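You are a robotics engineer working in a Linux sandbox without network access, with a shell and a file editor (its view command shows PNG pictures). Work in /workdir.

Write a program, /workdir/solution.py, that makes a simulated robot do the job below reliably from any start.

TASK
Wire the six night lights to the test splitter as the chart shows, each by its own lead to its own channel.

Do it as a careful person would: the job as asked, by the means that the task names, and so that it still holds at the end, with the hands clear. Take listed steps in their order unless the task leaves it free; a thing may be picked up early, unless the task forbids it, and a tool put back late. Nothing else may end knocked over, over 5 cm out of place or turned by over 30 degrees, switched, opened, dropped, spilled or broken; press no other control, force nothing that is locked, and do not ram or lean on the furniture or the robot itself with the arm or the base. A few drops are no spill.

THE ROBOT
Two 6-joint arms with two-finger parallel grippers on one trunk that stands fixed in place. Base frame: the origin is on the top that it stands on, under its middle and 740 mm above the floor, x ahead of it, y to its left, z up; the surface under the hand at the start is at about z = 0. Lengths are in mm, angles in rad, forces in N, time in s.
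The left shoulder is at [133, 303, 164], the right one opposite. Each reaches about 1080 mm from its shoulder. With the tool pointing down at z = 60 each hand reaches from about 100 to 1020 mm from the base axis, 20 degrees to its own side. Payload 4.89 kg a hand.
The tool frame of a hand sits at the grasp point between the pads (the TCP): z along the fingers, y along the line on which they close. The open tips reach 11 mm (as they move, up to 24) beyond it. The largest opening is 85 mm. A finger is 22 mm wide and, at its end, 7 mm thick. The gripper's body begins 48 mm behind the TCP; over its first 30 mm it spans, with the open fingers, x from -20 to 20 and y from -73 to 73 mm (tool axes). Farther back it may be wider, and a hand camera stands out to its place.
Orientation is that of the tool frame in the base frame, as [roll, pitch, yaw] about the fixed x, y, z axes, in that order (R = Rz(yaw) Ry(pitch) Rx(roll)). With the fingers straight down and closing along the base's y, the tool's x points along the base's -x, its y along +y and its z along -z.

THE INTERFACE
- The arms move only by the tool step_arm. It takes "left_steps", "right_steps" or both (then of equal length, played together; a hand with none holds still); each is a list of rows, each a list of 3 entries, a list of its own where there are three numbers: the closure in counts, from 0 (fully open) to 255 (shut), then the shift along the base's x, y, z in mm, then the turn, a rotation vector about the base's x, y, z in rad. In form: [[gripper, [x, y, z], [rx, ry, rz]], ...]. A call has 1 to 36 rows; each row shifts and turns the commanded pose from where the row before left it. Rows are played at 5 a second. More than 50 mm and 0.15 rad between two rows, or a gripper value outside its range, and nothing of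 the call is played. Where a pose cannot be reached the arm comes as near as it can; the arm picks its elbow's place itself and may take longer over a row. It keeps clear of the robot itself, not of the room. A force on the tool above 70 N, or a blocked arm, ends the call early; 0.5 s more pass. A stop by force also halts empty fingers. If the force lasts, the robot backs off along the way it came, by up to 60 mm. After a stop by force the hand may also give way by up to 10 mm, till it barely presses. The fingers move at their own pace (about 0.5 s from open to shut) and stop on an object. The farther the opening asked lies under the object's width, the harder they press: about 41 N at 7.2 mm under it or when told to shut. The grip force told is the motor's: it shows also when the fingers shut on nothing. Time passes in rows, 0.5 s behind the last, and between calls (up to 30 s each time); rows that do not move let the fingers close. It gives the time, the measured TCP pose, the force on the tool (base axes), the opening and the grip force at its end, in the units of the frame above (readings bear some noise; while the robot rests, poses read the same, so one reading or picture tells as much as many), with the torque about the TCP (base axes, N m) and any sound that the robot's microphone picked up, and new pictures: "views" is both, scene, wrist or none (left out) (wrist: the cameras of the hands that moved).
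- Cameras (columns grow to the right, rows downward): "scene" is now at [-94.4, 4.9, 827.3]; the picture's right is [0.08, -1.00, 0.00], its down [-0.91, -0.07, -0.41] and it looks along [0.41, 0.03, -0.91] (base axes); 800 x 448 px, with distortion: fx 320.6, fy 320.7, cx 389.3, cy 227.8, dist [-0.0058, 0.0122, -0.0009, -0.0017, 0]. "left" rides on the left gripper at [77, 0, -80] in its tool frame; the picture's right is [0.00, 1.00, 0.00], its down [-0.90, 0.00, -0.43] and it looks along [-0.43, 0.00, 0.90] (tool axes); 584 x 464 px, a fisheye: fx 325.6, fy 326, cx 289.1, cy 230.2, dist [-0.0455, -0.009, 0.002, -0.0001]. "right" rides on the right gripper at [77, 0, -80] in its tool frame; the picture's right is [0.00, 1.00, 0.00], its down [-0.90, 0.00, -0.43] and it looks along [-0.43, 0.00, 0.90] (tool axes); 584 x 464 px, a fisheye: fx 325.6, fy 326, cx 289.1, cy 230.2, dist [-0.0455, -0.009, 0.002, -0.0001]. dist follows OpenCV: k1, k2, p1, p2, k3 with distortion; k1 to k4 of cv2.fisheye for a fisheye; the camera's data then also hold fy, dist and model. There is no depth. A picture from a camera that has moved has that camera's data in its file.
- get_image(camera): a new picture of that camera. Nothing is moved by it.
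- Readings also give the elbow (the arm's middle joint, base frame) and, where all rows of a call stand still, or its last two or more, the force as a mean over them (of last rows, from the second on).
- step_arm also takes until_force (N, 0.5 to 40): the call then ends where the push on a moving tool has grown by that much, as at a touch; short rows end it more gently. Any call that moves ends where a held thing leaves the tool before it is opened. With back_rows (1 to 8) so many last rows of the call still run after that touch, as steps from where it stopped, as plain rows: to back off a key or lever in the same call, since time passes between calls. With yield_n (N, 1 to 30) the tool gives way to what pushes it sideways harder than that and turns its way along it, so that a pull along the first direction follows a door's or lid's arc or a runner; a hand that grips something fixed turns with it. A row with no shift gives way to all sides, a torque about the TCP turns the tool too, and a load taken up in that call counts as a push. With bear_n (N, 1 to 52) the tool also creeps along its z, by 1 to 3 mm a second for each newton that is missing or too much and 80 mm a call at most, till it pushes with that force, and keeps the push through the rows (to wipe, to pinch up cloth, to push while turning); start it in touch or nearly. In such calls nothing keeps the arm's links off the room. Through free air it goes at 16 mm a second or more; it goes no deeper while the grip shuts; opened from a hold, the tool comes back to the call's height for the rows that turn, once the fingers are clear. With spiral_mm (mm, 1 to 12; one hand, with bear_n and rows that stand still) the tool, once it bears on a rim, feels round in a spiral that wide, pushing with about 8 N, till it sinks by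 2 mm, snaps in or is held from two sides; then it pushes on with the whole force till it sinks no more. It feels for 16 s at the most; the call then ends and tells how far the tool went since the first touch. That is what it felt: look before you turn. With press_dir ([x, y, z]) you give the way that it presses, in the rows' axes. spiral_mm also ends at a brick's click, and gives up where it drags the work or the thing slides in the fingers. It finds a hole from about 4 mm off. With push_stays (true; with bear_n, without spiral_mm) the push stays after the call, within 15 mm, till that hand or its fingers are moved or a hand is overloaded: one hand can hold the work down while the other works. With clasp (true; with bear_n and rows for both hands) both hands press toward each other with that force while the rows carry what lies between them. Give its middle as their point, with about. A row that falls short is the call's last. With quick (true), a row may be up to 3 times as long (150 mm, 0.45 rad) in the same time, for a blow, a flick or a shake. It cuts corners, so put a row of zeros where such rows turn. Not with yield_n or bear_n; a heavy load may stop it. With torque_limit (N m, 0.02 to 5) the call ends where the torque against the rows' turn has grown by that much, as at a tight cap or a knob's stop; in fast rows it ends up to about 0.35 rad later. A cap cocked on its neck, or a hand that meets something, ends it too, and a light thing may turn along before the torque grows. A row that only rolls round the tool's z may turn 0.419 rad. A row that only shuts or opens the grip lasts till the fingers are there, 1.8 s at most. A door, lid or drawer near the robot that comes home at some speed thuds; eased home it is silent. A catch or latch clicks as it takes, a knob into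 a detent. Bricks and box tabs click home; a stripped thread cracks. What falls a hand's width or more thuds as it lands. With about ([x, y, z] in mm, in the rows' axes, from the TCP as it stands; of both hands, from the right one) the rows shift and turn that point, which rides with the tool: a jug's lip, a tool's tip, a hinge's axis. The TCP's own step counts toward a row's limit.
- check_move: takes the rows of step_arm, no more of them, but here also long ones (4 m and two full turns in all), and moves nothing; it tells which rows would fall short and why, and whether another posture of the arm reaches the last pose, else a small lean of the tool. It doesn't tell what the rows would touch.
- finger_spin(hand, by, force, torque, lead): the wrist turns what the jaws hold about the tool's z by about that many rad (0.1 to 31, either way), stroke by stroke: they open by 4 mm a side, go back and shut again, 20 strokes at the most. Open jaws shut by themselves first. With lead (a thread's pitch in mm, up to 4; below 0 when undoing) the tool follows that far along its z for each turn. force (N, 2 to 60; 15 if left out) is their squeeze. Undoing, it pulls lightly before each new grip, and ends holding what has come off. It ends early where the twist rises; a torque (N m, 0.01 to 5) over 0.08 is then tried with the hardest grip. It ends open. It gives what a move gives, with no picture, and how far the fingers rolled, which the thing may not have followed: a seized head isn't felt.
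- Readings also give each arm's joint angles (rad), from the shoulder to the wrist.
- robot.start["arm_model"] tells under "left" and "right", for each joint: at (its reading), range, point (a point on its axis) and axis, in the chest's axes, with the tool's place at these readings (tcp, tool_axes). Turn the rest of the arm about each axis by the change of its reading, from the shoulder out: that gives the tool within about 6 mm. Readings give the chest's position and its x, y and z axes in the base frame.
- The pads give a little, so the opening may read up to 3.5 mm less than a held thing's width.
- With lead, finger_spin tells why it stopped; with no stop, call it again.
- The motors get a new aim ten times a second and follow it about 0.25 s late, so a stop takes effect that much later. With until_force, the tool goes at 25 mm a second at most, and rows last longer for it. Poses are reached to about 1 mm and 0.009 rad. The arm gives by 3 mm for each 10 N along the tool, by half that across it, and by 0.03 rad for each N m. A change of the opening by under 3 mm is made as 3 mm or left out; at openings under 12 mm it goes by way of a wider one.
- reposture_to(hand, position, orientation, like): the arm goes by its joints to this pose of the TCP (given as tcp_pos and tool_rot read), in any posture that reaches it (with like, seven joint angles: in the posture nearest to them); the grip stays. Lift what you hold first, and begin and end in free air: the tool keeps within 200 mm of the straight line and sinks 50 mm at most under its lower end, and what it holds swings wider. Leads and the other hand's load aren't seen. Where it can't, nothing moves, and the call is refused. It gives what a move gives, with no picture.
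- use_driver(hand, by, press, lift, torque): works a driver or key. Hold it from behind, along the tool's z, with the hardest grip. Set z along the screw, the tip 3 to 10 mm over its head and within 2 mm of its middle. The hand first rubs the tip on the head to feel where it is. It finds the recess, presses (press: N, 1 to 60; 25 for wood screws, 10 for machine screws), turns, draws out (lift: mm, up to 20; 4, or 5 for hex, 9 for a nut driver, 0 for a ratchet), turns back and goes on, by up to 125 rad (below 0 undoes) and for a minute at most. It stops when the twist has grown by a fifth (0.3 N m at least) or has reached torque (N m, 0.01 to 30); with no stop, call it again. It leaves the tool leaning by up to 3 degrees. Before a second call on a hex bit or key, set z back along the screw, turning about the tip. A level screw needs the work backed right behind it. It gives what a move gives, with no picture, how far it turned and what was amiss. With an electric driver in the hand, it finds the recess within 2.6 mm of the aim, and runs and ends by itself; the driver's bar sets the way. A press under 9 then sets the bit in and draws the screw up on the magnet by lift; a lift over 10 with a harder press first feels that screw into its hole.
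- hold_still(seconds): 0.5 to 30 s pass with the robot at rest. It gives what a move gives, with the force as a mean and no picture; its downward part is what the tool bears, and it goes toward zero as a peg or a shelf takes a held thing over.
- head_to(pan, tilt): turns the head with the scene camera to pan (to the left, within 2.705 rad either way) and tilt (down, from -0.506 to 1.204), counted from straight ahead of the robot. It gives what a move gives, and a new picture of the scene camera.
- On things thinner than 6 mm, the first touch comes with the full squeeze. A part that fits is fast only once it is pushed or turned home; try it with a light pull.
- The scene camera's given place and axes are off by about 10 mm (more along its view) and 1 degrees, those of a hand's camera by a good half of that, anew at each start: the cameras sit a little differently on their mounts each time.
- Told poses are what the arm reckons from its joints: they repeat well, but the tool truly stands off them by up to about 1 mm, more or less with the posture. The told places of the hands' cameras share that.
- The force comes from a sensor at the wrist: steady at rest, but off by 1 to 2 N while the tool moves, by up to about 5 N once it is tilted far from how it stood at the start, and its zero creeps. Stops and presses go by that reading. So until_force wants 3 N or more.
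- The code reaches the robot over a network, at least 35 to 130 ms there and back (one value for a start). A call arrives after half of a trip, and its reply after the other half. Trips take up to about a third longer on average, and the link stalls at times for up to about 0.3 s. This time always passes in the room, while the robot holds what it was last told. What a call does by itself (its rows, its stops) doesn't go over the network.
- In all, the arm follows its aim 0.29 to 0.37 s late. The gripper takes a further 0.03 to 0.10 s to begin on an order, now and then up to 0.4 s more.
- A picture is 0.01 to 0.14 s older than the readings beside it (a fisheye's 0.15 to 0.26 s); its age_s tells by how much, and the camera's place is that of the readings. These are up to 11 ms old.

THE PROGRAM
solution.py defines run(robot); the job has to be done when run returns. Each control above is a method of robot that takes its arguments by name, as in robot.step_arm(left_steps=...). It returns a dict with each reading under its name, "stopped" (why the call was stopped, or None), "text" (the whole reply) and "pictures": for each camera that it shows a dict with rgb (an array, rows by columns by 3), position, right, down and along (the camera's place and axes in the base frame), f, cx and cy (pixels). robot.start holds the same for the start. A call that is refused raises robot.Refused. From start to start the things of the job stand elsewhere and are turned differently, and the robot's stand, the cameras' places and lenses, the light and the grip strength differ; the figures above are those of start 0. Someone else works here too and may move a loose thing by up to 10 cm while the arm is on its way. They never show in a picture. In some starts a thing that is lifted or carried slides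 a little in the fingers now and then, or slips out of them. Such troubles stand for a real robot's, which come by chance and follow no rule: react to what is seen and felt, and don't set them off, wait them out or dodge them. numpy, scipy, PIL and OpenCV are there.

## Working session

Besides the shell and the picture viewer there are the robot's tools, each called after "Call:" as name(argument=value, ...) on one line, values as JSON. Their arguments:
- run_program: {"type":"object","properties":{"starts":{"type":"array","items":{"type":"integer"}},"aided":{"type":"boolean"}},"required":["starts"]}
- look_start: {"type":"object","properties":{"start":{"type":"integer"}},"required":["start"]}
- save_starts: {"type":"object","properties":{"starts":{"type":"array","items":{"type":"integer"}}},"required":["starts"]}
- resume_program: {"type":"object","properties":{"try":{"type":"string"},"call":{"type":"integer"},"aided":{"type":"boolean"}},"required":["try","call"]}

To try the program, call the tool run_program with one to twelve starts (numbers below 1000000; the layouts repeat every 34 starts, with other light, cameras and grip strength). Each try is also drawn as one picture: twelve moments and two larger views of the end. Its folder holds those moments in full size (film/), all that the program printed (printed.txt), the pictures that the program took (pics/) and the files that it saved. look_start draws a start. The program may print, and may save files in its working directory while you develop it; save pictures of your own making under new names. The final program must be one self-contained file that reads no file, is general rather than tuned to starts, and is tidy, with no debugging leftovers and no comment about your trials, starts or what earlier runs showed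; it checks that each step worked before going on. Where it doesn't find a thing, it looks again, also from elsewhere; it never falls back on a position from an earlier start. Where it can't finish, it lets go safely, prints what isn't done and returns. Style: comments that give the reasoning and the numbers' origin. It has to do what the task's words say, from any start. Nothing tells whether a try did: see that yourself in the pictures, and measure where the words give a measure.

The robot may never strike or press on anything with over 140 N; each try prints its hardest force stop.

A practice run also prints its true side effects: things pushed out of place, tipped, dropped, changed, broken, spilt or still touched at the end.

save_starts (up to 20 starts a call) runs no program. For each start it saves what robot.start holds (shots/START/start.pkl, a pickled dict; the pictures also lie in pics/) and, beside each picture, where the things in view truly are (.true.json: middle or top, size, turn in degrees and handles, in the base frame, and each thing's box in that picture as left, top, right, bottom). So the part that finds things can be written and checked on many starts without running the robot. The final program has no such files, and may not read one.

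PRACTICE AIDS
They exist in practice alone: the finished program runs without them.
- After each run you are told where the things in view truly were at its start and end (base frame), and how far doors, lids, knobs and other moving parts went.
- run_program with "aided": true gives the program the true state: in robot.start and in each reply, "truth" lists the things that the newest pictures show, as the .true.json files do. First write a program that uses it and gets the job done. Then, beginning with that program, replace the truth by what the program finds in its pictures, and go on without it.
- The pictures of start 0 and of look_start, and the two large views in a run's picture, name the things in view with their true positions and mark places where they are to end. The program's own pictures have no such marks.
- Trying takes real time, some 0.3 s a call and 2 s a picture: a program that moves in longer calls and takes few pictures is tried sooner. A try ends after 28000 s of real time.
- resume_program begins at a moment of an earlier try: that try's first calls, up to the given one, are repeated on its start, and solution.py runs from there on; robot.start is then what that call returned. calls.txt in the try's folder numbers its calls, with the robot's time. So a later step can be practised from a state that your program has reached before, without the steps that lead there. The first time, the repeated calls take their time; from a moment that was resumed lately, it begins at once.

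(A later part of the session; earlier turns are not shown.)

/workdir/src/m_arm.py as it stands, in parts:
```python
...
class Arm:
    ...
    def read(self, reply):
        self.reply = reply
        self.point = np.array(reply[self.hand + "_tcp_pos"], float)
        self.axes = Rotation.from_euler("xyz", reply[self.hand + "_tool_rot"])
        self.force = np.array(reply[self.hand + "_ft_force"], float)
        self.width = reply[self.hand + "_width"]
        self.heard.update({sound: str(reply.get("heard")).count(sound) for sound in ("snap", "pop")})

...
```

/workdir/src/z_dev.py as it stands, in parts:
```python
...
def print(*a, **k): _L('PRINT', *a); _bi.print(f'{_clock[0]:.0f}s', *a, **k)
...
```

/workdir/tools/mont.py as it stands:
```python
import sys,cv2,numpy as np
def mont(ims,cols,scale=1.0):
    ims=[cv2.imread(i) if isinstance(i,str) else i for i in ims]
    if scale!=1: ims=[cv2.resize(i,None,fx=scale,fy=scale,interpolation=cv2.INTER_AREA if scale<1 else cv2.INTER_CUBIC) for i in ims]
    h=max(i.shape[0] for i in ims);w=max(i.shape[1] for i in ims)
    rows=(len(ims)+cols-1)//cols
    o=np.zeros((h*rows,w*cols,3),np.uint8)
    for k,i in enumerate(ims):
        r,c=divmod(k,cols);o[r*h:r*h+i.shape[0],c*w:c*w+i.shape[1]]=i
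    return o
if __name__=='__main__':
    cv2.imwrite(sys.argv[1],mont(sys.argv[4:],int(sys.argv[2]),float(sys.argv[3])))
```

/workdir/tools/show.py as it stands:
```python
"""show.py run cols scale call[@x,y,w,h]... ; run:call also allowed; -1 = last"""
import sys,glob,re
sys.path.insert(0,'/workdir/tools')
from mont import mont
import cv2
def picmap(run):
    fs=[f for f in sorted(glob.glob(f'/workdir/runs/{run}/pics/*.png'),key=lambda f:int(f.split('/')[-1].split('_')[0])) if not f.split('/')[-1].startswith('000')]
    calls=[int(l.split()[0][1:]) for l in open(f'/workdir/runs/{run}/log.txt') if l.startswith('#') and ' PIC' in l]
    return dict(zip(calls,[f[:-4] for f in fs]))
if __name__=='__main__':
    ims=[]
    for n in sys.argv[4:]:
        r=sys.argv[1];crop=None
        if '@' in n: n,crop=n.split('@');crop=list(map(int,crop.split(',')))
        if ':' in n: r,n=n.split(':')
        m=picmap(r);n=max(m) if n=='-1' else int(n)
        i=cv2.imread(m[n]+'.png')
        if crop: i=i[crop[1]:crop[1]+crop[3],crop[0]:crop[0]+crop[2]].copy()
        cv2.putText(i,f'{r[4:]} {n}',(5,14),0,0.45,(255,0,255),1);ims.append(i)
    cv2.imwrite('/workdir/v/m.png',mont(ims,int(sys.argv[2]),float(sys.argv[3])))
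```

View /workdir/v/a.png

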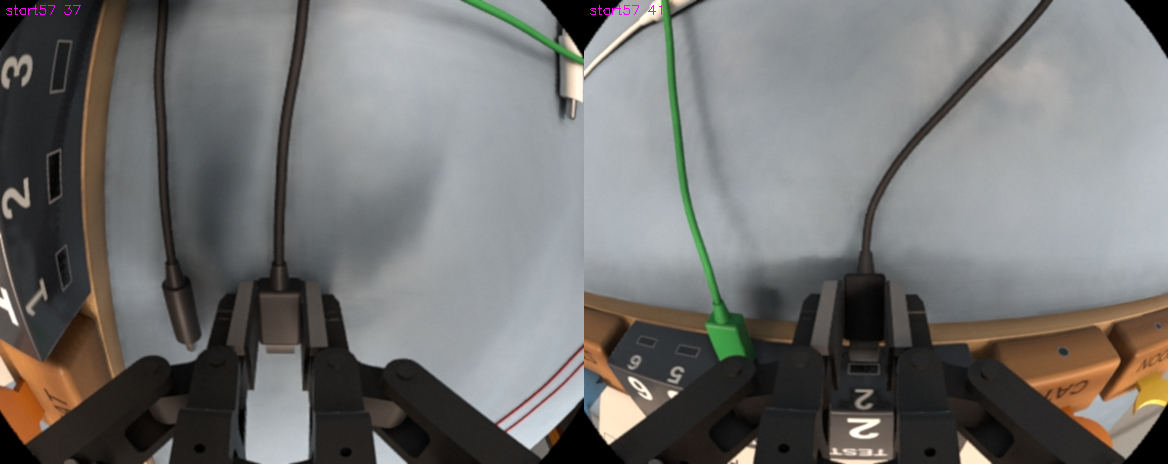

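View /workdir/v/b.png

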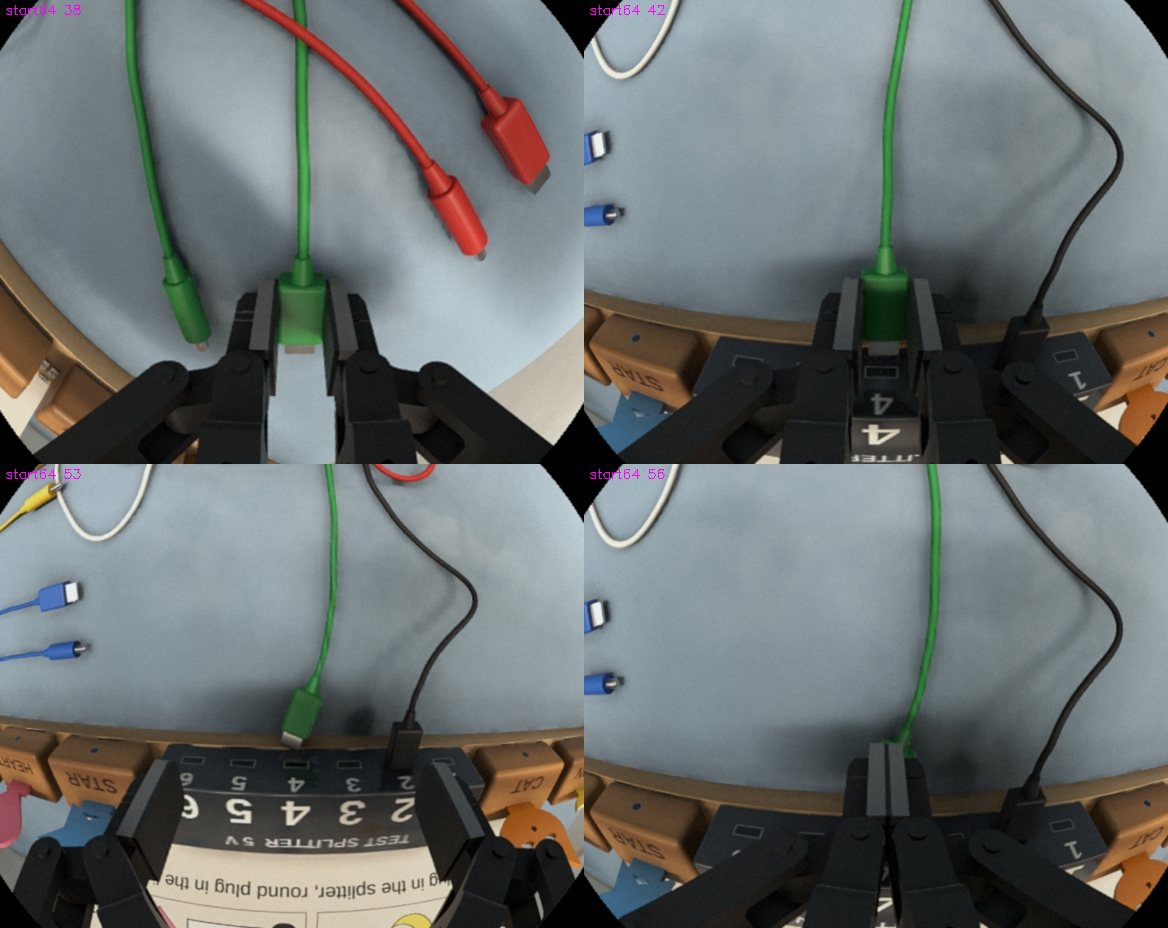

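```bash
cd /workdir; cat tools/slip.py | head -40; cat > tools/slid.py <<'E'
"""in-hand pose at take vs at first staging"""
import glob,re,sys
import numpy as np
def pairs(pattern):
    for d in sorted(glob.glob(f'/workdir/runs/{pattern}')):
        try: lines=open(d+'/log.txt').read().split('\n')
        except: continue
        take=None;plan=''
        for l in lines:
            if '= plan' in l: plan=l.split('-> ',1)[1]
            if not l.startswith('#'): 
                continue
            n=int(l.split()[0][1:])
            ih=re.search(r'inhand\[(.*?)\] tilt(\d+)',l)
            v=(np.array(ih.group(1).split(),float),int(ih.group(2))) if ih else None
            if 'work_fingers<take' in l and 'PIC' in l: take=(n,v,plan);pf=False
            elif 'press_flat' in l: pf=True
            elif 'sight_socket' in l and 'PIC' in l and take:
                yield d.split('/')[-1],take[0],n,take[2],take[1],v,pf
                take=None
if __name__=='__main__':
    tot=0
    for run,a,b,plan,v0,v1,pf in pairs(sys.argv[1]):
        if v0 and v1:
            tot+=1
            dd=v1[0]-v0[0]
            if np.abs(dd).max()>0.9 or abs(v1[1]-v0[1])>3: print(run,a,b,plan[:24],v0,dd.round(1),v1[1],'PF' if pf else '')
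    print(tot)
E
python3 tools/slid.py '01*'
```

```text
import sys,re,glob,numpy as np
for f in sorted(glob.glob(f'/workdir/runs/{sys.argv[1]}*/log.txt')):
    a=None;out=[]
    for l in open(f):
        m=re.search(r'inhand\[(.*?)\] tilt(\d+)',l)
        if not l.startswith('#'): continue
        if 'work_fingers<take' in l: a=np.array([*map(float,m.group(1).split()),float(m.group(2))]) if m else None
        elif m and a is not None:
            b=np.array([*map(float,m.group(1).split()),float(m.group(2))])
            if np.abs(b-a)[[0,2]].max()>1.6 or abs(b[3]-a[3])>2: out.append(f'{l.split()[0]}{(b-a).round(1)}')
    print(f.split('/')[-2],*out)
016_start3 68 72 <right yellow flat ->4 a (array([-2.6,  0.4, 19.3]), 90) [-0.1 -1.2  0.9] 90 
016_start3 98 102 <right white flat ->5 at (array([-0.1,  0.7, 20.1]), 90) [ 0.7 -1.2  0.1] 90 
016_start3 159 163 <right blue round ->8 at (array([-2.7, -0.5, 19.4]), 91) [1.2 0.  0.3] 90 
016_start3 429 432 <right white round ->10  (array([-4.9, -0.6, 19.6]), 90) [2.  0.4 0. ] 89 
016_start3 489 492 <right red flat ->2 at [ (array([-2.7,  0.4, 22.1]), 90) [ 0.3 -1.4  1.1] 90 
016_start35 17 21 <left black flat ->1 at  (array([-2.6,  0.4, 20.2]), 90) [-0.9 -0.5  0.3] 95 
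016_start35 95 99 <left blue flat ->0 at [ (array([-4.8,  0.8, 19.8]), 90) [ 1.3 -1.1  0.4] 92 
016_start35 175 178 <right yellow round ->9  (array([-2.8, -0.4, 20.3]), 90) [ 1.   0.1 -0.2] 90 
016_start35 225 229 <right white round ->10  (array([-2.5,  0. , 19.4]), 90) [-1.9 -0.4 -1.4] 92 
016_start35 273 276 <right white flat ->5 at (array([ 1.7,  0.4, 20.1]), 89) [-0.7 -1.3  0.8] 92 
016_start38 91 95 <left blue flat ->0 at [ (array([-5.6, -0.1, 23.4]), 90) [ 1.2  0.3 -0.2] 90 
016_start41 41 45 <left black round ->6 at (array([-3.2,  0.5, 20.2]), 90) [ 0.5 -1.   0. ] 90 
016_start41 63 66 <right black flat ->1 at (array([-4.7,  0.6, 19.4]), 90) [-0.4 -1.3  0. ] 90 
016_start41 256 259 <right white flat ->5 at (array([ 1.9,  0.1, 18.8]), 90) [-1.5 -0.5  0.9] 90 
016_start43 17 21 <left black flat ->1 at  (array([-5.3,  0.4, 18.9]), 90) [1.2 0.1 0.9] 90 
016_start43 83 87 <left blue flat ->0 at [ (array([-5.9, -0.4, 19.4]), 90) [0.6 0.7 1.2] 90 
016_start43 104 107 <left blue round ->8 at  (array([-0.3, -0.5, 19. ]), 90) [-0.3  1.1 -0.5] 90 
016_start43 147 151 <left yellow flat ->4 at (array([-5.5, -0.7, 19.5]), 90) [0.5 1.1 0.2] 90 
016_start43 262 266 <left red flat ->2 at [3 (array([-1.8,  1.1, 17.9]), 99) [ 1.3 -0.5  0.6] 100 
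016_start47 260 264 <right yellow flat ->4 a (array([-2.4, -0.1, 19.2]), 90) [0.2 0.5 1.5] 90 
016_start47 327 330 <right white flat ->5 at (array([-3.3, -0.1, 20.5]), 81) [-0.9  0.7 -0.2] 81 
016_start51 96 100 <left blue flat ->0 at [ (array([-4.3, -0.4, 19.4]), 90) [-0.2  1.1  1.4] 94 
016_start51 236 239 <right white flat ->5 at (array([-2.7, -0.4, 21.5]), 90) [0. 1. 1.] 90 
016_start51 280 284 <left red flat ->2 at [1 (array([-3.4,  0.4, 19.6]), 90) [-0.3 -0.3  1.3] 91 
016_start57 58 61 <left black round ->6 at (array([-2.5, -0.9, 19.5]), 90) [-1.   0.7 -0.4] 90 
016_start57 78 82 <left blue flat ->0 at [ (array([-1.8, -0.3, 20.3]), 90) [-1.4 -0.3  2.9] 96 
016_start57 162 167 <right white flat ->5 at (array([-1.4, -0.4, 19.6]), 90) [0.4 0.6 1. ] 90 
016_start57 229 233 <right yellow flat ->4 a (array([-1.2, -0.7, 19.6]), 90) [-0.5  1.1  0.5] 90 
016_start59 253 256 <right yellow flat ->4 a (array([-2.9,  0.5, 18.9]), 90) [-1.3 -0.2  1. ] 90 
016_start59 292 296 <left red flat ->2 at [2 (array([-0.4,  0.1, 17.6]), 100) [-0.2  0.1  0.5] 104 
016_start64 18 22 <left black flat ->1 at  (array([-2.9, -0.6, 19.6]), 90) [-2.5  0.3  1.8] 94 
016_start64 99 102 <left black round ->6 at (array([-2.3, -0.6, 18.4]), 86) [-1.   0.9  0.4] 85 
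016_start64 119 123 <left blue flat ->0 at [ (array([-2.5, -0.4, 18.8]), 90) [-1.6 -0.5  0.7] 90 
016_start64 239 243 <left yellow flat ->4 at (array([-2.1,  0.3, 18.9]), 90) [-1.1 -0.5  0.5] 90 
016_start64 281 285 <left white flat ->5 at  (array([ 0.6, -0.3, 20.4]), 90) [-0.7 -1.   0.8] 90 
016_start64 302 305 <left white round ->10 a (array([-3.3,  0.5, 19.6]), 90) [ 0.5 -1.2 -0.1] 90 
016_start64 339 344 <left red round ->7 at [ (array([-7.9,  0.6, 12.1]), 60) [-1.9 -0.2  0.5] 102 
016_start64 506 510 <left red flat ->2 at [2 (array([-4.5,  0.5, 20.1]), 90) [ 0.7 -1.3  0.9] 95 
016_start66 17 21 <left black flat ->1 at  (array([-2.9, -0.3, 19.7]), 90) [-1.2 -0.2  3.3] 106 
016_start66 48 52 <left blue flat ->0 at [ (array([-3.7,  0.2, 20.3]), 90) [ 0.2 -0.2  1.3] 92 
016_start66 202 205 <left black flat ->1 at  (array([-3. , -0.1, 21.4]), 92) [-0.1  0.5  0.1] 96 
016_start66 226 230 <right white flat ->5 at (array([-2.8, -0.4, 24.6]), 90) [-0.6  1.   1.1] 96 
016_start66 252 255 <right white round ->10  (array([-1.7,  0.6, 19.9]), 90) [-1.  -0.2 -0.3] 90 
016_start66 312 316 <left red flat ->2 at [1 (array([-2.7,  0.4, 19.8]), 90) [ 0.2 -0.3  1.2] 92 
019_start11 16 20 <right yellow flat ->4 a (array([-6.8, -0.2, 20. ]), 90) [ 0.7  0.7 -0.1] 94 
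019_start11 77 81 <left black flat ->1 at  (array([-3.9, -0.3, 19.2]), 90) [-0.3 -0.4  0.4] 94 
019_start11 222 232 <right red flat ->2 at [ (array([-2.5,  0.1, 18.9]), 82) [0.2 0.1 1.3] 90 PF
019_start11 268 278 <left red round ->7 at [ (array([-2.5,  0. , 20. ]), 90) [-0.4 -0.3 -1.1] 90 PF
019_start11 336 346 <left blue flat ->0 at [ (array([-1.7, -0.3, 18.1]), 98) [0.1 0.4 0.7] 90 PF
019_start11 365 373 <left blue round ->8 at  (array([-2.3, -0.6, 19.5]), 90) [ 0.1  0.7 -1.6] 90 PF
019_start12 64 67 <left black round ->6 at (array([-1.1,  0.2, 19. ]), 90) [-0.6 -1.   0.4] 90 
019_start12 84 88 <left blue flat ->0 at [ (array([-2.4,  0.7, 18.7]), 90) [ 0.2 -1.1  0.1] 90 
019_start12 123 127 <left white flat ->5 at  (array([ 0.6,  0.8, 23.6]), 90) [ 1.  -0.7  1. ] 90 
019_start12 248 258 <left red flat ->2 at [3 (array([-0.6, -0.8, 17.2]), 100) [0.3 0.2 1.8] 90 PF
019_start13 21 25 <left black round ->6 at (array([-2.8, -0.3, 19.5]), 90) [ 1.4  0.8 -0.2] 90 
019_start13 149 152 <left black flat ->1 at  (array([-4.2, -0.9, 20.3]), 90) [-1.   1.9  1.3] 96 
019_start13 169 173 <left blue flat ->0 at [ (array([-3.7, -0.9, 19.7]), 90) [0.6 1.7 2.4] 92 
019_start13 213 217 <left red flat ->2 at [  (array([-2.4,  0.8, 19.1]), 90) [-0.9 -1.   3.2] 92 
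019_start13 350 353 <right white flat ->5 at (array([-2.9, -0.2, 19.7]), 82) [-1.   0.3  0.7] 82 
019_start14 61 64 <right black flat ->1 at (array([-4. ,  0.3, 20. ]), 90) [ 0.7 -0.7  1. ] 90 
019_start14 80 84 <right blue flat ->0 at  (array([-3.1,  0.2, 19.8]), 90) [ 1.3 -0.2  0.9] 90 
019_start14 208 212 <right yellow flat ->4 a (array([-2. ,  0.4, 19.7]), 90) [ 0.6 -0.3  1.1] 90 
019_start14 249 253 <right white flat ->5 at (array([ 0.7, -0.4, 19.3]), 90) [0.1 1.1 0.8] 90 
019_start35 17 21 <left black flat ->1 at  (array([-3.7,  0.5, 19.3]), 90) [-0.1 -1.3 -0.1] 90 
019_start35 100 104 <left blue flat ->0 at [ (array([-3.6,  0.9, 19.7]), 90) [ 0.  -1.6  0.8] 91 
019_start35 160 164 <right yellow flat ->4 a (array([-4.3, -0.5, 19.9]), 90) [-0.2  0.   0.9] 93 
019_start35 230 240 <right white round ->10  (array([-2.4, -0.5, 20.1]), 90) [ 0.1  0.3 -1.9] 93 PF
019_start35 257 266 <right white flat ->5 at (array([ 1.9,  0.9, 19.5]), 90) [-0.5 -1.5 -0.5] 90 PF
019_start38 71 74 <left black flat ->1 at  (array([-3.4, -0.5, 18.9]), 90) [0.2 0.7 0.9] 94 
019_start38 90 94 <left blue flat ->0 at [ (array([-4. , -0.4, 19.5]), 90) [0.3 1.  0.3] 90 
019_start38 353 365 <left white round ->10 a (array([-3.6, -0.2, 19.8]), 90) [ 2.3  1.  -0.9] 90 PF
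019_start38 382 391 <right white flat ->5 at (array([-2.8,  0.7, 19.4]), 90) [ 0.  -1.1  0. ] 88 PF
019_start43 98 102 <left blue flat ->0 at [ (array([-6. , -0.3, 20. ]), 90) [1.4 0.9 0. ] 90 
019_start43 178 188 <left red flat ->2 at [3 (array([-0.2,  0.8, 18. ]), 100) [ 0.5 -0.3  0.6] 90 PF
019_start43 205 214 <left red round ->7 at [ (array([-3.2,  0.4, 19.9]), 90) [ 1.1 -0.4 -1.8] 90 PF
019_start43 316 325 <right yellow round ->9  (array([-2.5, -0.8, 20.1]), 90) [-0.5 -0.3 -1.8] 90 PF
019_start51 99 103 <left blue flat ->0 at [ (array([-3.7, -0.6, 19.2]), 90) [-0.5  1.2  0.7] 90 
019_start51 141 144 <left blue round ->8 at  (array([-3.1, -0.5, 19.1]), 90) [ 0.4  1.4 -0.4] 90 
019_start51 228 231 <right white flat ->5 at (array([-1.8,  0.2, 19.1]), 90) [ 0.3 -0.7  1.2] 94 
019_start57 37 41 <left black flat ->1 at  (array([-3.6, -0.4, 19.5]), 90) [-3.5  0.   6.9] 124 
019_start57 144 148 <left blue flat ->0 at [ (array([-2.9, -0.5, 19.4]), 90) [-1.1  0.2  0.8] 92 
019_start57 164 167 <left blue round ->8 at  (array([-1.9, -0.3, 19.9]), 89) [-3.2  0.1 -1.2] 90 
019_start57 221 225 <right white flat ->5 at (array([-0.1, -0.8, 19.7]), 90) [-1.4  1.3  0.7] 90 
019_start57 358 362 <left red flat ->2 at [1 (array([-4.2, -0.1, 19.3]), 90) [-0.4 -0.1  0.8] 95 
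019_start57 378 381 <left red round ->7 at [ (array([-0. , -1. , 19.7]), 90) [-1.1  0.3  0.1] 90 
019_start57 489 499 <left black round ->6 at (array([-4. , -0.2, 20.2]), 90) [-0.6 -0.1 -2.3] 90 PF
019_start57 538 547 <left black flat ->1 at  (array([-12.1,  -0.4,  11.6]), 54) [-0.7 -0.3  3.5] 66 PF
019_start59 38 42 <left black flat ->1 at  (array([-2.7, -0.3, 19.6]), 90) [0.3 0.3 1.6] 92 
019_start59 157 161 <right white flat ->5 at (array([-0.2, -0.8, 19. ]), 90) [0.3 1.1 1.6] 96 
019_start59 178 181 <right white round ->10  (array([-2.3,  0.8, 18.8]), 90) [ 0.  -1.1  0.5] 90 
019_start59 240 250 <left red flat ->2 at [2 (array([-1.7,  0.2, 17.8]), 100) [ 0.9 -0.8  6.3] 110 PF
019_start59 277 288 <left red round ->7 at [ (array([-1.1,  0.4, 19.9]), 90) [-2.4 -0.8 -1.4] 90 PF
019_start59 305 314 <left red flat ->2 at [1 (array([-3.4, -0. , 19.7]), 90) [ 1.1 -0.2 -0.8] 90 PF
019_start59 331 341 <left yellow flat ->4 at (array([-1.2, -0.2, 19.9]), 90) [ 0.8 -0.2 -1.5] 90 PF
019_start59 359 369 <left yellow round ->9 a (array([-0.1, -0.3, 19.2]), 90) [-2.1  0.4 -0.4] 90 PF
019_start64 18 22 <left black flat ->1 at  (array([-2.4, -0.5, 19.1]), 90) [-2.4  0.   1. ] 90 
019_start64 103 111 <left black round ->6 at (array([-2. , -0.5, 19.1]), 88) [-2.   1.  -1.7] 89 PF
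019_start64 128 132 <left blue flat ->0 at [ (array([-2.7, -0. , 19.3]), 90) [-1.5  0.   0.4] 90 
019_start64 251 255 <left yellow flat ->4 at (array([-2.4, -0.5, 19.2]), 90) [-1.2 -0.2  1.3] 94 
019_start64 291 295 <left white flat ->5 at  (array([ 0.9, -0.8, 20.1]), 90) [-1.2 -0.4  0.4] 90 
019_start64 312 315 <left white round ->10 a (array([-3.3,  0.2, 19.4]), 90) [ 0.7 -1.  -0.3] 90 
019_start64 463 472 <left red round ->7 at [ (array([-12.8,  -0.6,  19.8]), 90) [-4.7  0.  -1.8] 91 PF
019_start64 487 496 <left red flat ->2 at [2 (array([-3.3,  0.8, 19.2]), 91) [-0.5 -1.4 -1.2] 90 PF
019_start7 45 49 <left black round ->6 at (array([-3.8,  0.7, 19.4]), 90) [ 0.5 -1.1 -1.1] 91 
019_start7 66 69 <right black flat ->1 at (array([-3.3,  0.5, 20.3]), 90) [-0.8 -0.9  1.2] 92 
019_start7 87 91 <left blue flat ->0 at [ (array([-4.7,  1. , 19.8]), 90) [ 0.9 -1.3  0.2] 90 
019_start7 257 261 <left red flat ->2 at [2 (array([-4.3,  0.7, 19.1]), 90) [ 0.1 -1.1  2. ] 92 
265
```

```bash
cd /workdir; python3 tools/sum.py 019_start11 | cut -c1-260 | tail -12; for r in 57 64 11; do grep ' PIC' runs/019_start$r/log.txt | awk '{print $1}' | tr '\n' ' ' | cut -c1-900; echo; done
```

```text
#181 484s L4 <left blue flat ->0 at [341.8  43.8  25.5] yaw 85 tilt 0 c 2.5 land [151.  96.] tc6.9> w17.1 inhand[-10.5  -0.1  22.7] tilt90
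    496s PRINT Trying again: the left arm was stopped: stopped in row 3 (left hand): the force on the tool changed by as much as was asked; the commanded pose now lies on the row's line, as far along as the tool got.
#202 522s L2 <left red flat ->None at [257.9 552.7  26.9] yaw 77 tilt -12 c 11.0 land [156.   9.] tc17.9> w16.7 inhand[-3.2 -0.  20.2] tilt90
#222 605s L2 <right red flat ->2 at [223.2 252.   25.5] yaw 4 tilt 0 c 0.0 land [187. 136.] tc8.1> w17.1 inhand[-2.5  0.1 18.9] tilt82 ~wz25.8/24.7 ~wz31.1/16.7 ~Pz25.9/16.7 ~wz26./16.7 |12:4.8 |19:9.1*
#248 670s L2 <right blue cord-flat ->None at [327.4  -1.1  22.7] yaw 61 tilt 0 c 36.1 land [ 81. 181.] tc7.5> w2.7
#268 740s L2 <left red round ->7 at [177.7 147.5  25.5] yaw -96 tilt 0 c 0.0> w12.2 inhand[-2.5  0.  20. ] tilt90 ~wz25.9/20.5 ~wz31.4/10.3 ~Pz29.2/11.8S ~wz29./20.5 ~fz25.6/20.5 ~wz25.5/12.2 |12:5.1 |19:6.5 |27:10.8*
#295 799s L2 <left blue flat ->0 at [322.8   7.6  25.5] yaw 39 tilt 0 c 2.5 land [291. 628.] tc3.6> w11.0 inhand[ 1.1  0.4 15.1] tilt102 ~wz26./24.7 ~wz31.3/14.8 ~Pz23.8/15.6 ~wz24./10.6
    819s PRINT Trying again: the fingers are 10.6 mm apart, not square on the blue lead.
#317 831s L2 <left green round ->11 at [313.8  94.9  25.5] yaw -73 tilt 0 c 0.0> w12.2 |12:6.1 |19:10.9*
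#336 866s L2 <left blue flat ->0 at [308.9  30.8  25.5] yaw -7 tilt 0 c 0.0 land [291. 628.] tc3.6> w16.7 inhand[-1.7 -0.3 18.1] tilt98 ~wz25.1/24.7 ~wz31.5/16.7 ~Pz24.3/16.7 ~wz24.3/16.7 |12:5.2 |19:6.8 |27:10.9*
#365 952s L2 <left blue round ->8 at [265.1 598.5  25.5] yaw 84 tilt 0 c 0.0> w11.8 inhand[-2.3 -0.6 19.5] tilt90 ~wz25.4/20.5 ~wz31.4/10.3 ~Pz24.3/11.8S!! ~wz24.4/11.8 |12:7.5 |19:11.3*
    992s PRINT All six lights are wired.
#3 #5 #7 #12 #17 #21 #28 #32 #37 #41 #135 #139 #144 #148 #155 #159 #164 #167 #173 #177 #180 #185 #192 #196 #201 #204 #211 #216 #221 #225 #234 #238 #243 #246 #253 #258 #262 #267 #275 #279 #283 #288 #301 #305 #311 #316 #320 #328 #332 #337 #340 #348 #353 #358 #362 #369 #373 #378 #381 #388 #392 #397 #410 #414 #418 #423 #436 #440 #445 #458 #462 #467 #480 #484 #489 #499 #507 #511 #516 #529 #533 #538 #547 #574 #577 #582 #584 #586 

#3 #5 #7 #13 #18 #22 #29 #33 #38 #42 #53 #56 #60 #64 #69 #73 #80 #85 #93 #98 #103 #111 #119 #123 #128 #132 #139 #144 #149 #152 #160 #164 #169 #173 #197 #201 #206 #209 #216 #222 #227 #231 #235 #242 #246 #251 #255 #263 #267 #272 #275 #282 #286 #291 #295 #303 #307 #312 #315 #322 #326 #333 #337 #344 #348 #353 #366 #370 #375 #388 #392 #397 #410 #414 #419 #432 #436 #441 #454 #458 #463 #472 #478 #482 #487 #496 #505 #507 #509 

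#3 #5 #7 #11 #16 #20 #28 #32 #37 #40 #46 #50 #55 #59 #67 #72 #77 #81 #88 #92 #97 #100 #106 #110 #115 #119 #126 #130 #133 #138 #146 #150 #155 #158 #164 #168 #172 #176 #181 #190 #197 #202 #211 #217 #222 #232 #239 #243 #248 #257 #263 #268 #278 #286 #290 #295 #308 #312 #317 #320 #327 #331 #336 #346 #356 #360 #365 #373 #380 #382 #384 
```

```bash
cd /workdir; python3 tools/show.py 019_start57 3 0.75 262 283 392 511 533 538 019_start64:222 019_start64:370 019_start64:482 019_start11:243 019_start11:290 019_start11:331
```

```text
(no output)
```

View /workdir/v/m.png

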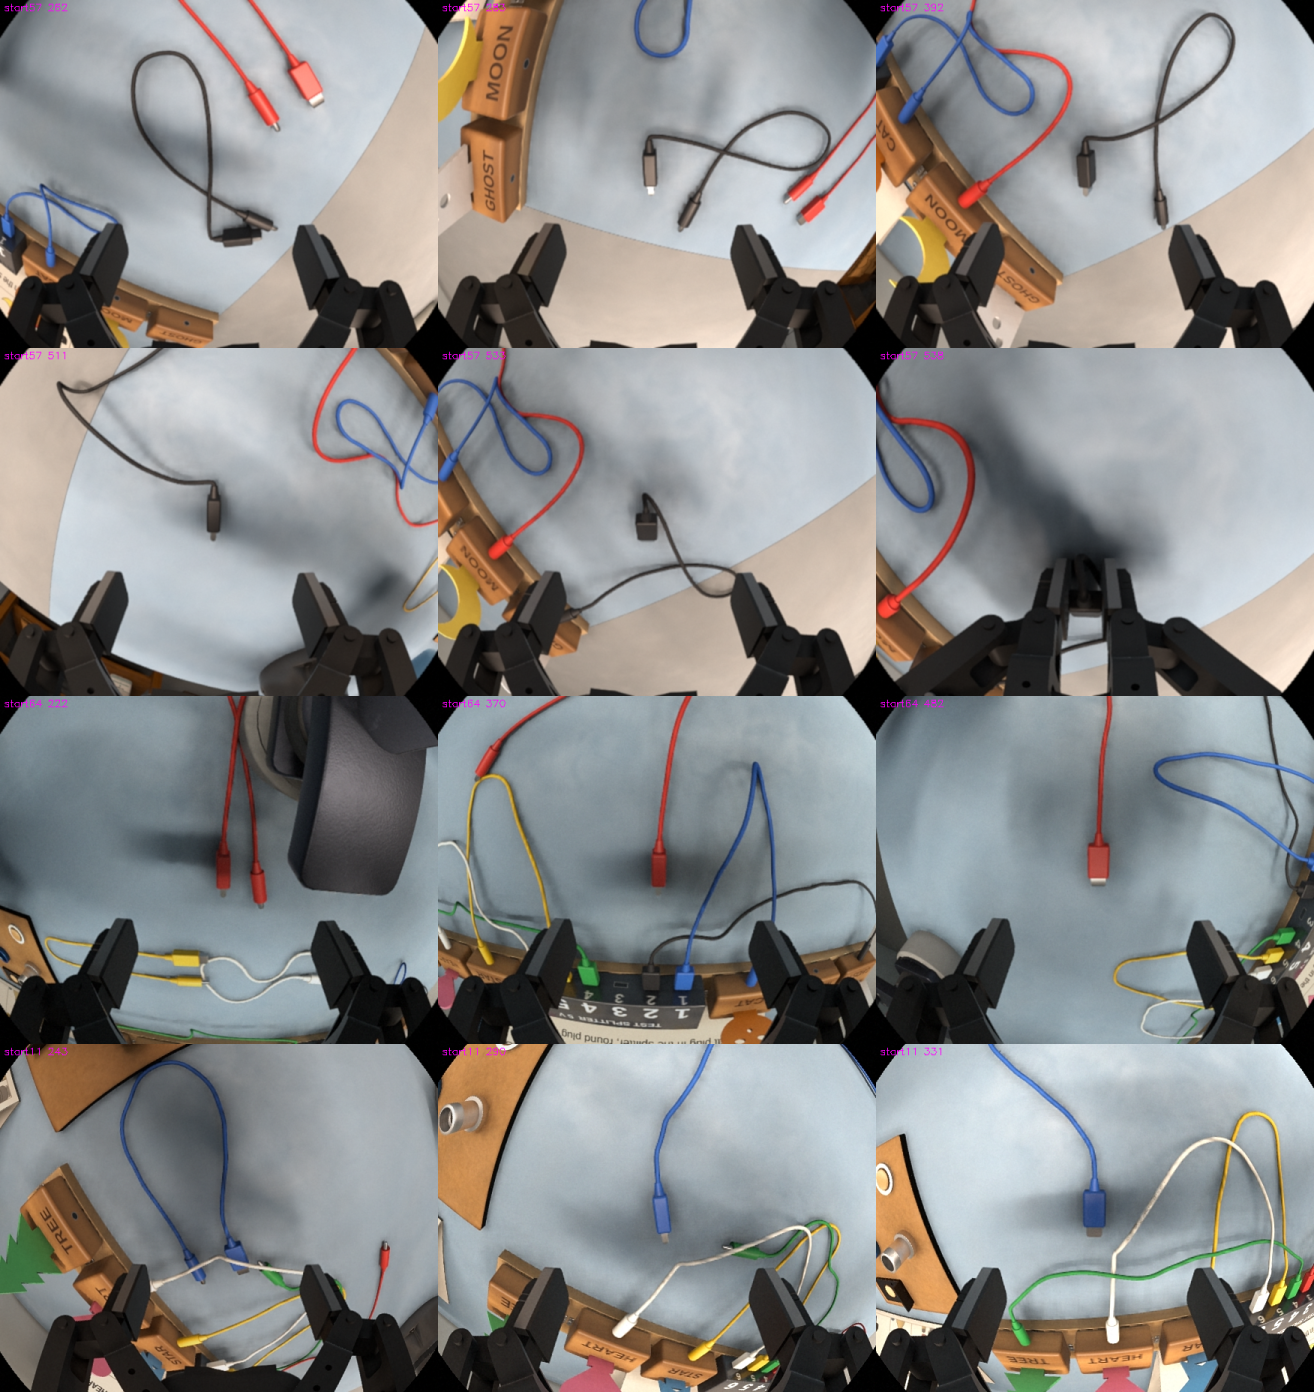

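```bash
cd /workdir; cat tools/lib.py; cat src/f_mat.py src/d_sockets.py
```

```text
import glob,sys
sys.path.insert(0,'/workdir/tools')
exec(''.join(open(f).read() for f in sorted(glob.glob('/workdir/src/[a-y]_*.py'))))
from cam import load
from mont import mont
import pickle,json,time,re
np.set_printoptions(precision=2,suppress=True,linewidth=160)
def bgr(a): return np.clip(a,0,255).astype(np.uint8)[:,:,::-1].copy()
def truth(path):
    return {t['name']:t for t in json.load(open(path+'.true.json'))['things']}
def toolpose(p):
    """tool pose from a hand picture's told camera pose"""
    Rc=np.column_stack([p['right'],p['down'],p['along']]);a=np.arctan2(.4306,.9026)
    C=np.array([[0,1,0],[-np.cos(a),0,-np.sin(a)],[-np.sin(a),0,np.cos(a)]]).T
    R=Rotation.from_matrix(Rc@C.T);return p['position']-R.apply([77,0,-80]),R
def pics(run,h): return [f[:-4] for f in sorted(glob.glob(f'/workdir/runs/{run}/pics/*_{h}.png'))]
_M={}
def mount(run,h):
    if (run,h) not in _M:
        P=[load(f) for f in pics(run,h)[:2]];_M[run,h]=find_mount(P,*toolpose(P[-1]))
    return _M[run,h][0]
COL=dict(red=(255,0,0),green=(0,200,0),blue=(0,80,255),yellow=(255,230,0),white=(255,255,255),black=(170,0,200))
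def matof(p,m,rail):
    pt,ax=toolpose(p);return Mat(View(p,m),rail,pt+ax.apply([[11,43,11],[11,-43,11]]))
def showmat(M,plugs=()):
    a=M.view.colours(M.rail.point(MAT_U[None],MAT_D[:,None],6))*(0.35+0.65*M.seen[...,None])
    b=np.zeros_like(a)+50*M.seen[...,None]
    for c,s in M.shares.items(): b+=s[...,None]*np.array(COL[c])
    a,b=bgr(a),bgr(b)
    for p in plugs:
        for part in plug_parts(p.kind,p.centre,p.yaw)[:2]:
            cv2.polylines(a,[cv2.convexHull(np.round(M.outline(part)*16).astype(np.int32))],True,(255,0,255),1,cv2.LINE_AA,4)
    r,c=np.nonzero(M.seen);sl=np.s_[:r.max()+1,c.min():c.max()+1]
    return a[sl][:,::-1].copy(),b[sl][:,::-1].copy()
MAT_U, MAT_D = np.arange(-450.0, 530.0), np.arange(0.0, 440.0)    # all that a lead can be pushed to
PLUG_Z = 6.0              # the axis of a plug that lies on the table
# What a lead adds to the mat's log(red / green) and log(blue / green); shadows change neither.
TINTS = {"red": (0.75, -0.12), "yellow": (0.22, -0.8), "green": (-0.45, -0.45), "blue": (-0.27, 0.35)}


def ramp(values, low, high):
    return np.clip((values - low) / (high - low), 0, 1)


def cells(rail, points):
    """Points as (column, row) of the unrolled mat."""
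    u, d = rail.local(points)
    return np.stack([u - MAT_U[0], d - MAT_D[0]], -1)


def paint(canvas, corners):
    """Fill the convex hull of some (column, row) points, to a sixteenth of a pixel."""
    hull = cv2.convexHull(np.round(np.asarray(corners) * 16).astype(np.int32))
    return cv2.fillConvexPoly(canvas, hull, 1, cv2.LINE_8, 4)


def prism(centre, yaw, back, front, width, height, rounded):
    """The corners of a level box or cylinder that runs from back to front along yaw."""
    angles = np.arange(12) * np.pi / 6
    ring = np.stack([np.cos(angles), np.sin(angles)], 1) if rounded else np.array([[1, 1], [1, -1], [-1, -1], [-1, 1]])
    ring = ring[:, :1] * beside(yaw) * width / 2 + ring[:, 1:] * UP * height / 2
    return centre + np.concatenate([ring + back * heading(yaw), ring + front * heading(yaw)])


def plug_parts(kind, centre, yaw):
    """Body, sleeve with the cord's first 5 mm, and metal tip."""
    rounded = kind == "round"
    return (prism(centre, yaw, -BODY_HALF, BODY_HALF, PLUG_WIDTH[kind], PLUG_HEIGHT[kind], rounded),
            np.concatenate([prism(centre, yaw, -BODY_HALF, -BODY_HALF, SLEEVE_WIDTH, SLEEVE_WIDTH, True),
                            prism(centre, yaw, SLEEVE_END - 5, SLEEVE_END, 4, 4, True)]),
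            prism(centre, yaw, BODY_HALF, TIP_END, *((5.5, 5.5) if rounded else (13, 5)), rounded))


def sharp_edged(share, light):
    """Less the parts that fade out softly, as light between two shadows does.  A lead's edge is 4 % a mm or more."""
    parts, _ = ndimage.label(share > 0.3, np.ones((3, 3)))
    rim = (parts > 0) & ~ndimage.binary_erosion(parts)
    votes = np.sign(ndimage.gaussian_gradient_magnitude(light, 1.0) - 0.03) * rim
    return share * (np.bincount(parts.ravel(), votes.ravel()) >= 0)[parts]


class Plug:
    """score tells how well its outline fits; flatness, how much better as a flat plug than as a round one."""

    def __init__(self, kind, centre, yaw, score=1.0):
        self.kind, self.centre, self.yaw, self.score, self.flatness = kind, centre, yaw, score, 0.0


class Mat:
    """The table before the rail as one hand picture shows it, unrolled at 1 mm a pixel.

    shares[colour] tells how much of each pixel is that lead.  What the picture doesn't show is
    taken from an earlier mat, if one is given.
    """

    def __init__(self, view, rail, finger_tips, earlier=None):
        self.view, self.rail = view, rail
        points = rail.point(MAT_U[None], MAT_D[:, None], PLUG_Z)
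        pixels = view.project(points)
        tips = view.project(finger_tips)
        between = np.abs(pixels[..., 0] - tips[:, 0].mean()) < 0.36 * np.ptp(tips[:, 0])
        self.seen = ((pixels > 2).all(-1) & (pixels[..., 0] < view.rgb.shape[1] - 3)
                     & (norm(pixels - view.centre) < 0.94 * view.focus[0])       # the fisheye's bright circle
                     & (pixels[..., 1] < tips[:, 1].min() - 5 + 90 * between)
                     & (norm(points - view.position) < 1.9 * view.position[2])   # steeper than 32 degrees
                     & (MAT_D[:, None] > 5))
        planes = log_colour(sample(view.rgb, pixels))
        coarse, known = planes[::4, ::4], self.seen[::4, ::4, None].astype(np.float32)
        blur = functools.partial(ndimage.gaussian_filter, sigma=(6, 6, 0))
        filler = blur(coarse * known) / (blur(known) + 1e-9)
        # Over 52 mm, three plugs' widths, the median is the bare mat with its shadows.
        bare = cv2.resize(ndimage.median_filter(np.where(known, coarse, filler), (13, 13, 1)), self.seen.shape[::-1])
        light, tint = (planes - bare)[..., 0], (planes - bare)[..., 1:]
        strength = norm(tint)
        self.shares = {}
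        for colour, typical in TINTS.items():
            along = tint @ typical / norm(typical)
            share = ramp(along / norm(typical), 0.2, 0.6) * ramp(along / (strength + 1e-6), 0.8, 0.9)
            # Glare pales a flat plug's top, so between its rims a faint tint will do.
            within = cv2.morphologyEx(share, cv2.MORPH_CLOSE, cv2.getStructuringElement(cv2.MORPH_ELLIPSE, (15, 15)))
            self.shares[colour] = np.maximum(share, within * ramp(along / norm(typical), 0.2, 0.35))
        # Black and white are greys: a little warmer than the bluish mat, and darker or lighter.
        grey = 1 - ramp(cv2.dilate(strength, np.ones((3, 3))), 0.24, 0.34)
        warmth = np.clip(cv2.GaussianBlur(tint[..., 0] - tint[..., 1], (0, 0), 1.0), -0.2, 0.15)
        self.shares["black"] = grey * ramp(2 * warmth - light, 0.35, 0.7) * ramp(-light, 0.1, 0.2)
        headroom = np.clip((np.log(261) - bare[..., 0]) / 0.4, 0.4, 1)           # white clips on a bright mat
        white = grey * ramp((2 * warmth + light) / headroom, 0.17, 0.37) * ramp(light, -0.08, 0.02)
        self.shares["white"] = sharp_edged(white * self.seen, planes[..., 0])
        for colour, share in self.shares.items():
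            self.shares[colour] = np.float32(np.where(self.seen, share, earlier.shares[colour] if earlier else 0))
        self.known = self.seen | (earlier.known if earlier else False)
        # Anything under 3 mm wide or 70 square mm is a halo, a speck or a shadow's edge, not a cord.
        clutter = cv2.morphologyEx(np.max(list(self.shares.values()), axis=0), cv2.MORPH_OPEN,
                                   cv2.getStructuringElement(cv2.MORPH_CROSS, (3, 3)))
        parts, _ = ndimage.label(clutter > 0.3, np.ones((3, 3)))
        self.clutter = clutter * (np.bincount(parts.ravel())[parts] > 70)

    def outline(self, corners):
        """The cells in which these points of the room show."""
        return cells(self.rail, self.view.slide_to_height(corners, PLUG_Z))

    def match(self, colour, kind, centre, yaw, reach):
        """The best fit of a plug's outline at this yaw, within reach of centre: score, place."""
        size = 36
        corner = np.floor(cells(self.rail, centre)) - size
        fine = [paint(np.zeros((6 * size,) * 2, np.float32), (self.outline(part) - corner) * 3 + 1)
                for part in plug_parts(kind, centre, yaw)]
        body, sleeve, tip = (cv2.resize(part, (2 * size,) * 2, interpolation=cv2.INTER_AREA) for part in fine)
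        shape = np.maximum(body, sleeve)
        near = cv2.dilate(np.maximum(shape, tip), cv2.getStructuringElement(cv2.MORPH_ELLIPSE, (9, 9)))
        weights = np.where(shape > 0, 2 * shape - 1, -near)
        if colour not in TINTS:                   # the tip's metal may look black or white
            weights *= 1 - 0.9 * tip * (1 - shape)
        patch = cv2.warpAffine(self.shares[colour], np.column_stack([np.eye(2), reach - corner]),
                               (2 * (size + reach),) * 2)
        gain = cv2.matchTemplate(patch, weights, cv2.TM_CCORR)
        # What the outline holds, less what lies around it and less half of what it lacks.
        score = (gain + 0.5 * cv2.matchTemplate(patch - 1, shape, cv2.TM_CCORR)) / shape.sum()
        row, column = np.array(ndimage.center_of_mass(np.maximum(score - score.max() + 0.03, 0))) - reach
        return score.max(), centre + column * beside(self.rail.yaw) - row * heading(self.rail.yaw)

    def plugs(self, colour):
        """All that looks like a plug of this colour, the best first."""
        thick = cv2.GaussianBlur(self.shares[colour], (0, 0), 5.0)
        found = []
        while len(found) < 5 and thick.max() > 0.45:              # a cord alone reaches about 0.33
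            row, column = np.unravel_index(thick.argmax(), thick.shape)
            centre = self.rail.point(MAT_U[column], MAT_D[row], PLUG_Z)
            fits = []
            for kind in PLUG_WIDTH:
                score, place, yaw = max(((*self.match(colour, kind, centre, yaw, 10), yaw)
                                         for yaw in np.radians(np.arange(0, 360, 12))), key=lambda fit: fit[0])
                turns = yaw + np.radians(np.arange(-10, 11, 2))
                scores = np.array([self.match(colour, kind, place, turn, 3)[0] for turn in turns])
                yaw = np.average(turns, weights=np.maximum(scores - scores.max() + 0.02, 0))
                score, place = self.match(colour, kind, place, yaw, 3)
                fits.append(Plug(kind, place, wrap(yaw), score))
            found.append(max(fits, key=lambda plug: plug.score))
            found[-1].flatness = fits[0].score - fits[1].score
            cv2.circle(thick, (int(column), int(row)), 7, 0, -1)
            thick *= 1 - paint(np.zeros_like(thick), self.outline(
                prism(found[-1].centre, found[-1].yaw, SLEEVE_END, TIP_END, PLUG_WIDTH[found[-1].kind] + 4, 12, False)))
        return sorted(found, key=lambda plug: -plug.score)

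    def strands(self, colour):
        """Points about 8 mm apart on the bare stretches of a cord, each with the cord's yaw there."""
        share = self.shares[colour]
        parts, _ = ndimage.label(cv2.GaussianBlur(share, (0, 0), 1.0) > 0.35)
        rows, mixed, columns = (ndimage.gaussian_filter(share, 2.0, order=order) for order in ((2, 0), (1, 1), (0, 2)))
        # A 4 mm ridge curves by -0.12 across and not at all along; a plug is flat on top.
        spread = np.hypot(columns - rows, 2 * mixed)
        ridge = np.where((np.bincount(parts.ravel())[parts] > 150) & (parts > 0)
                         & (cv2.GaussianBlur(share, (0, 0), 5.0) < 0.4), spread - rows - columns, 0) / 2
        found = []
        while ridge.max() > 0.07 and len(found) < 60:
            row, column = np.unravel_index(ridge.argmax(), ridge.shape)
            cv2.circle(ridge, (int(column), int(row)), 8, 0, -1)
            slope = np.arctan2(2 * mixed[row, column], columns[row, column] - rows[row, column]) / 2
            found.append((self.view.slide_to_height(self.rail.point(MAT_U[column], MAT_D[row], PLUG_Z), CORD_RADIUS),
                          self.rail.yaw + np.pi / 2 + slope))
        return found

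    def distance(self, colours):
        """Each cell's distance from these leads."""
        leads = np.minimum(sum(self.shares[colour] for colour in colours), self.clutter)
        return cv2.distanceTransform((leads < 0.5).astype(np.uint8), cv2.DIST_L2, 3)

    def room(self, colour):
        """Each cell's distance from the other leads; unseen ones count as half good."""
        room = self.distance(set(self.shares) - {colour})
        return np.where(self.known, room, np.minimum(room, 25))

    def filled(self, colour, socket):
        """Whether this colour shows where the sleeve of a plug in this socket would.

        The bodies stand so close that a black one is hard to tell from the shade between them.
        """
        points = self.rail.point(SOCKET_U[socket] + np.arange(-5, 6), np.arange(30, 44)[:, None], SOCKET_Z)
        return sample(self.shares[colour], self.outline(points)).max(1).mean() > 0.6

    def in_the_way(self, point, yaw, width, opening):
        """The area of lead under two fingers that come down beside a thing, and close on it."""
        along, across = np.mgrid[-FINGER_HALF - 1:FINGER_HALF + 1.1, width / 2 + 2.5:opening / 2 + FINGER_THICK + 1.1]
        return sum(np.sum(sample(self.clutter, cells(self.rail, point + along[..., None] * heading(yaw)
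                                                     + side * across[..., None] * beside(yaw))) > 0.5)
                   for side in (1, -1))


FACE_STEP = 0.4           # mm a pixel when the rail's face is unrolled


def socket_pattern(flat):
    """A socket as seen from the front: a dark hole, a thin light rim, and the face around."""
    u, z = np.meshgrid(np.arange(-22, 23) if flat else np.arange(-13, 14), np.arange(-13, 14))
    u, z = np.abs(u) * FACE_STEP, np.abs(z) * FACE_STEP
    outside = np.maximum(u - 7.0, z - 3.0) if flat else np.hypot(u, z) - 3.0
    rim, hole = np.exp(-(outside / 0.7) ** 2), np.clip(-outside / 0.8, 0, 1)
    return (rim - 0.3 * hole if flat else 0.4 * rim - hole).astype(np.float32)


def face_match(view, rail, u, z, flat):
    """How much each place of the face, on the grid u by z, looks like a socket's middle."""
    pattern = socket_pattern(flat)
    u, z = (line[0] + FACE_STEP * (np.arange(len(line) + size - 1) - size // 2)
            for line, size in ((u, pattern.shape[1]), (z, pattern.shape[0])))
    grey = view.colours(rail.point(u[None], 0, z[:, None])).mean(-1)
    return cv2.matchTemplate(grey, pattern, cv2.TM_CCOEFF_NORMED)


def find_socket(view, rail, socket, reach):
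    """A socket's middle, if it shows within reach of where the rail has it."""
    steps = np.arange(-reach, reach, FACE_STEP)
    match = face_match(view, rail, SOCKET_U[socket] + steps, SOCKET_Z + steps, socket < 6)
    if match.max() < 0.6:
        return None
    up, side = FACE_STEP * np.array(ndimage.center_of_mass(np.maximum(match - 0.85 * match.max(), 0))) - reach
    # A socket matches by about 0.8, a held plug's tip by up to 0.65: the farther off, the surer it must be.
    if match.max() < min(0.55 + 0.04 * np.hypot(up, side), 0.72):
        return None
    return view.slide_to_height(rail.point(SOCKET_U[socket] + side, 0, SOCKET_Z + up), SOCKET_Z)


def fit_rail(view, rough):
    """The rail to under 1 mm, from all the sockets in a hand picture; None if too few show.

    The ports alone would fit one place along as well, so a light's socket has to be among them.
    """
    u, z = np.arange(-420, 420, FACE_STEP), np.arange(SOCKET_Z - 24, SOCKET_Z + 24, FACE_STEP)
    trials = np.mgrid[-40:40:1.0, -5:5:1.0, -0.08:0.08:0.004].reshape(3, -1, 1)
    best = (-np.inf, None)
    for depth in np.arange(-50, 51, 10):
        plane = rough.moved(0, depth)
        eye_u, eye_d = plane.local(view.position)
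        socket_d = trials[1] + trials[2] * SOCKET_U
        stretch = eye_d / (eye_d - socket_d)      # along the line of sight, onto the unrolled plane
        pixels = np.stack([eye_u + stretch * (trials[0] + SOCKET_U - eye_u) - u[0],
                           view.position[2] + stretch * (SOCKET_Z - view.position[2]) - z[0]], -1) / FACE_STEP
        score = sum(np.maximum(sample(face_match(view, plane, u, z, flat), pixels[:, part]) - 0.3, 0).sum(1)
                    for flat, part in ((True, slice(6)), (False, slice(6, 12))))
        if score.max() > best[0]:
            best = (score.max(), plane.moved(*trials[:, score.argmax(), 0]))
    rail = best[1]
    for reach in (3.0, 2.0):
        found = {socket: point for socket in range(12)
                 if (point := find_socket(view, rail, socket, reach)) is not None}
        if len(found) < 5 or max(found) < 6:
            return None
        # Far sockets are smaller in the picture and also seen more aslant.
        rail.settle({socket: (point, 0.3 * (norm(point - view.position) / 150) ** 2)
                     for socket, point in found.items()})
    return rail
```

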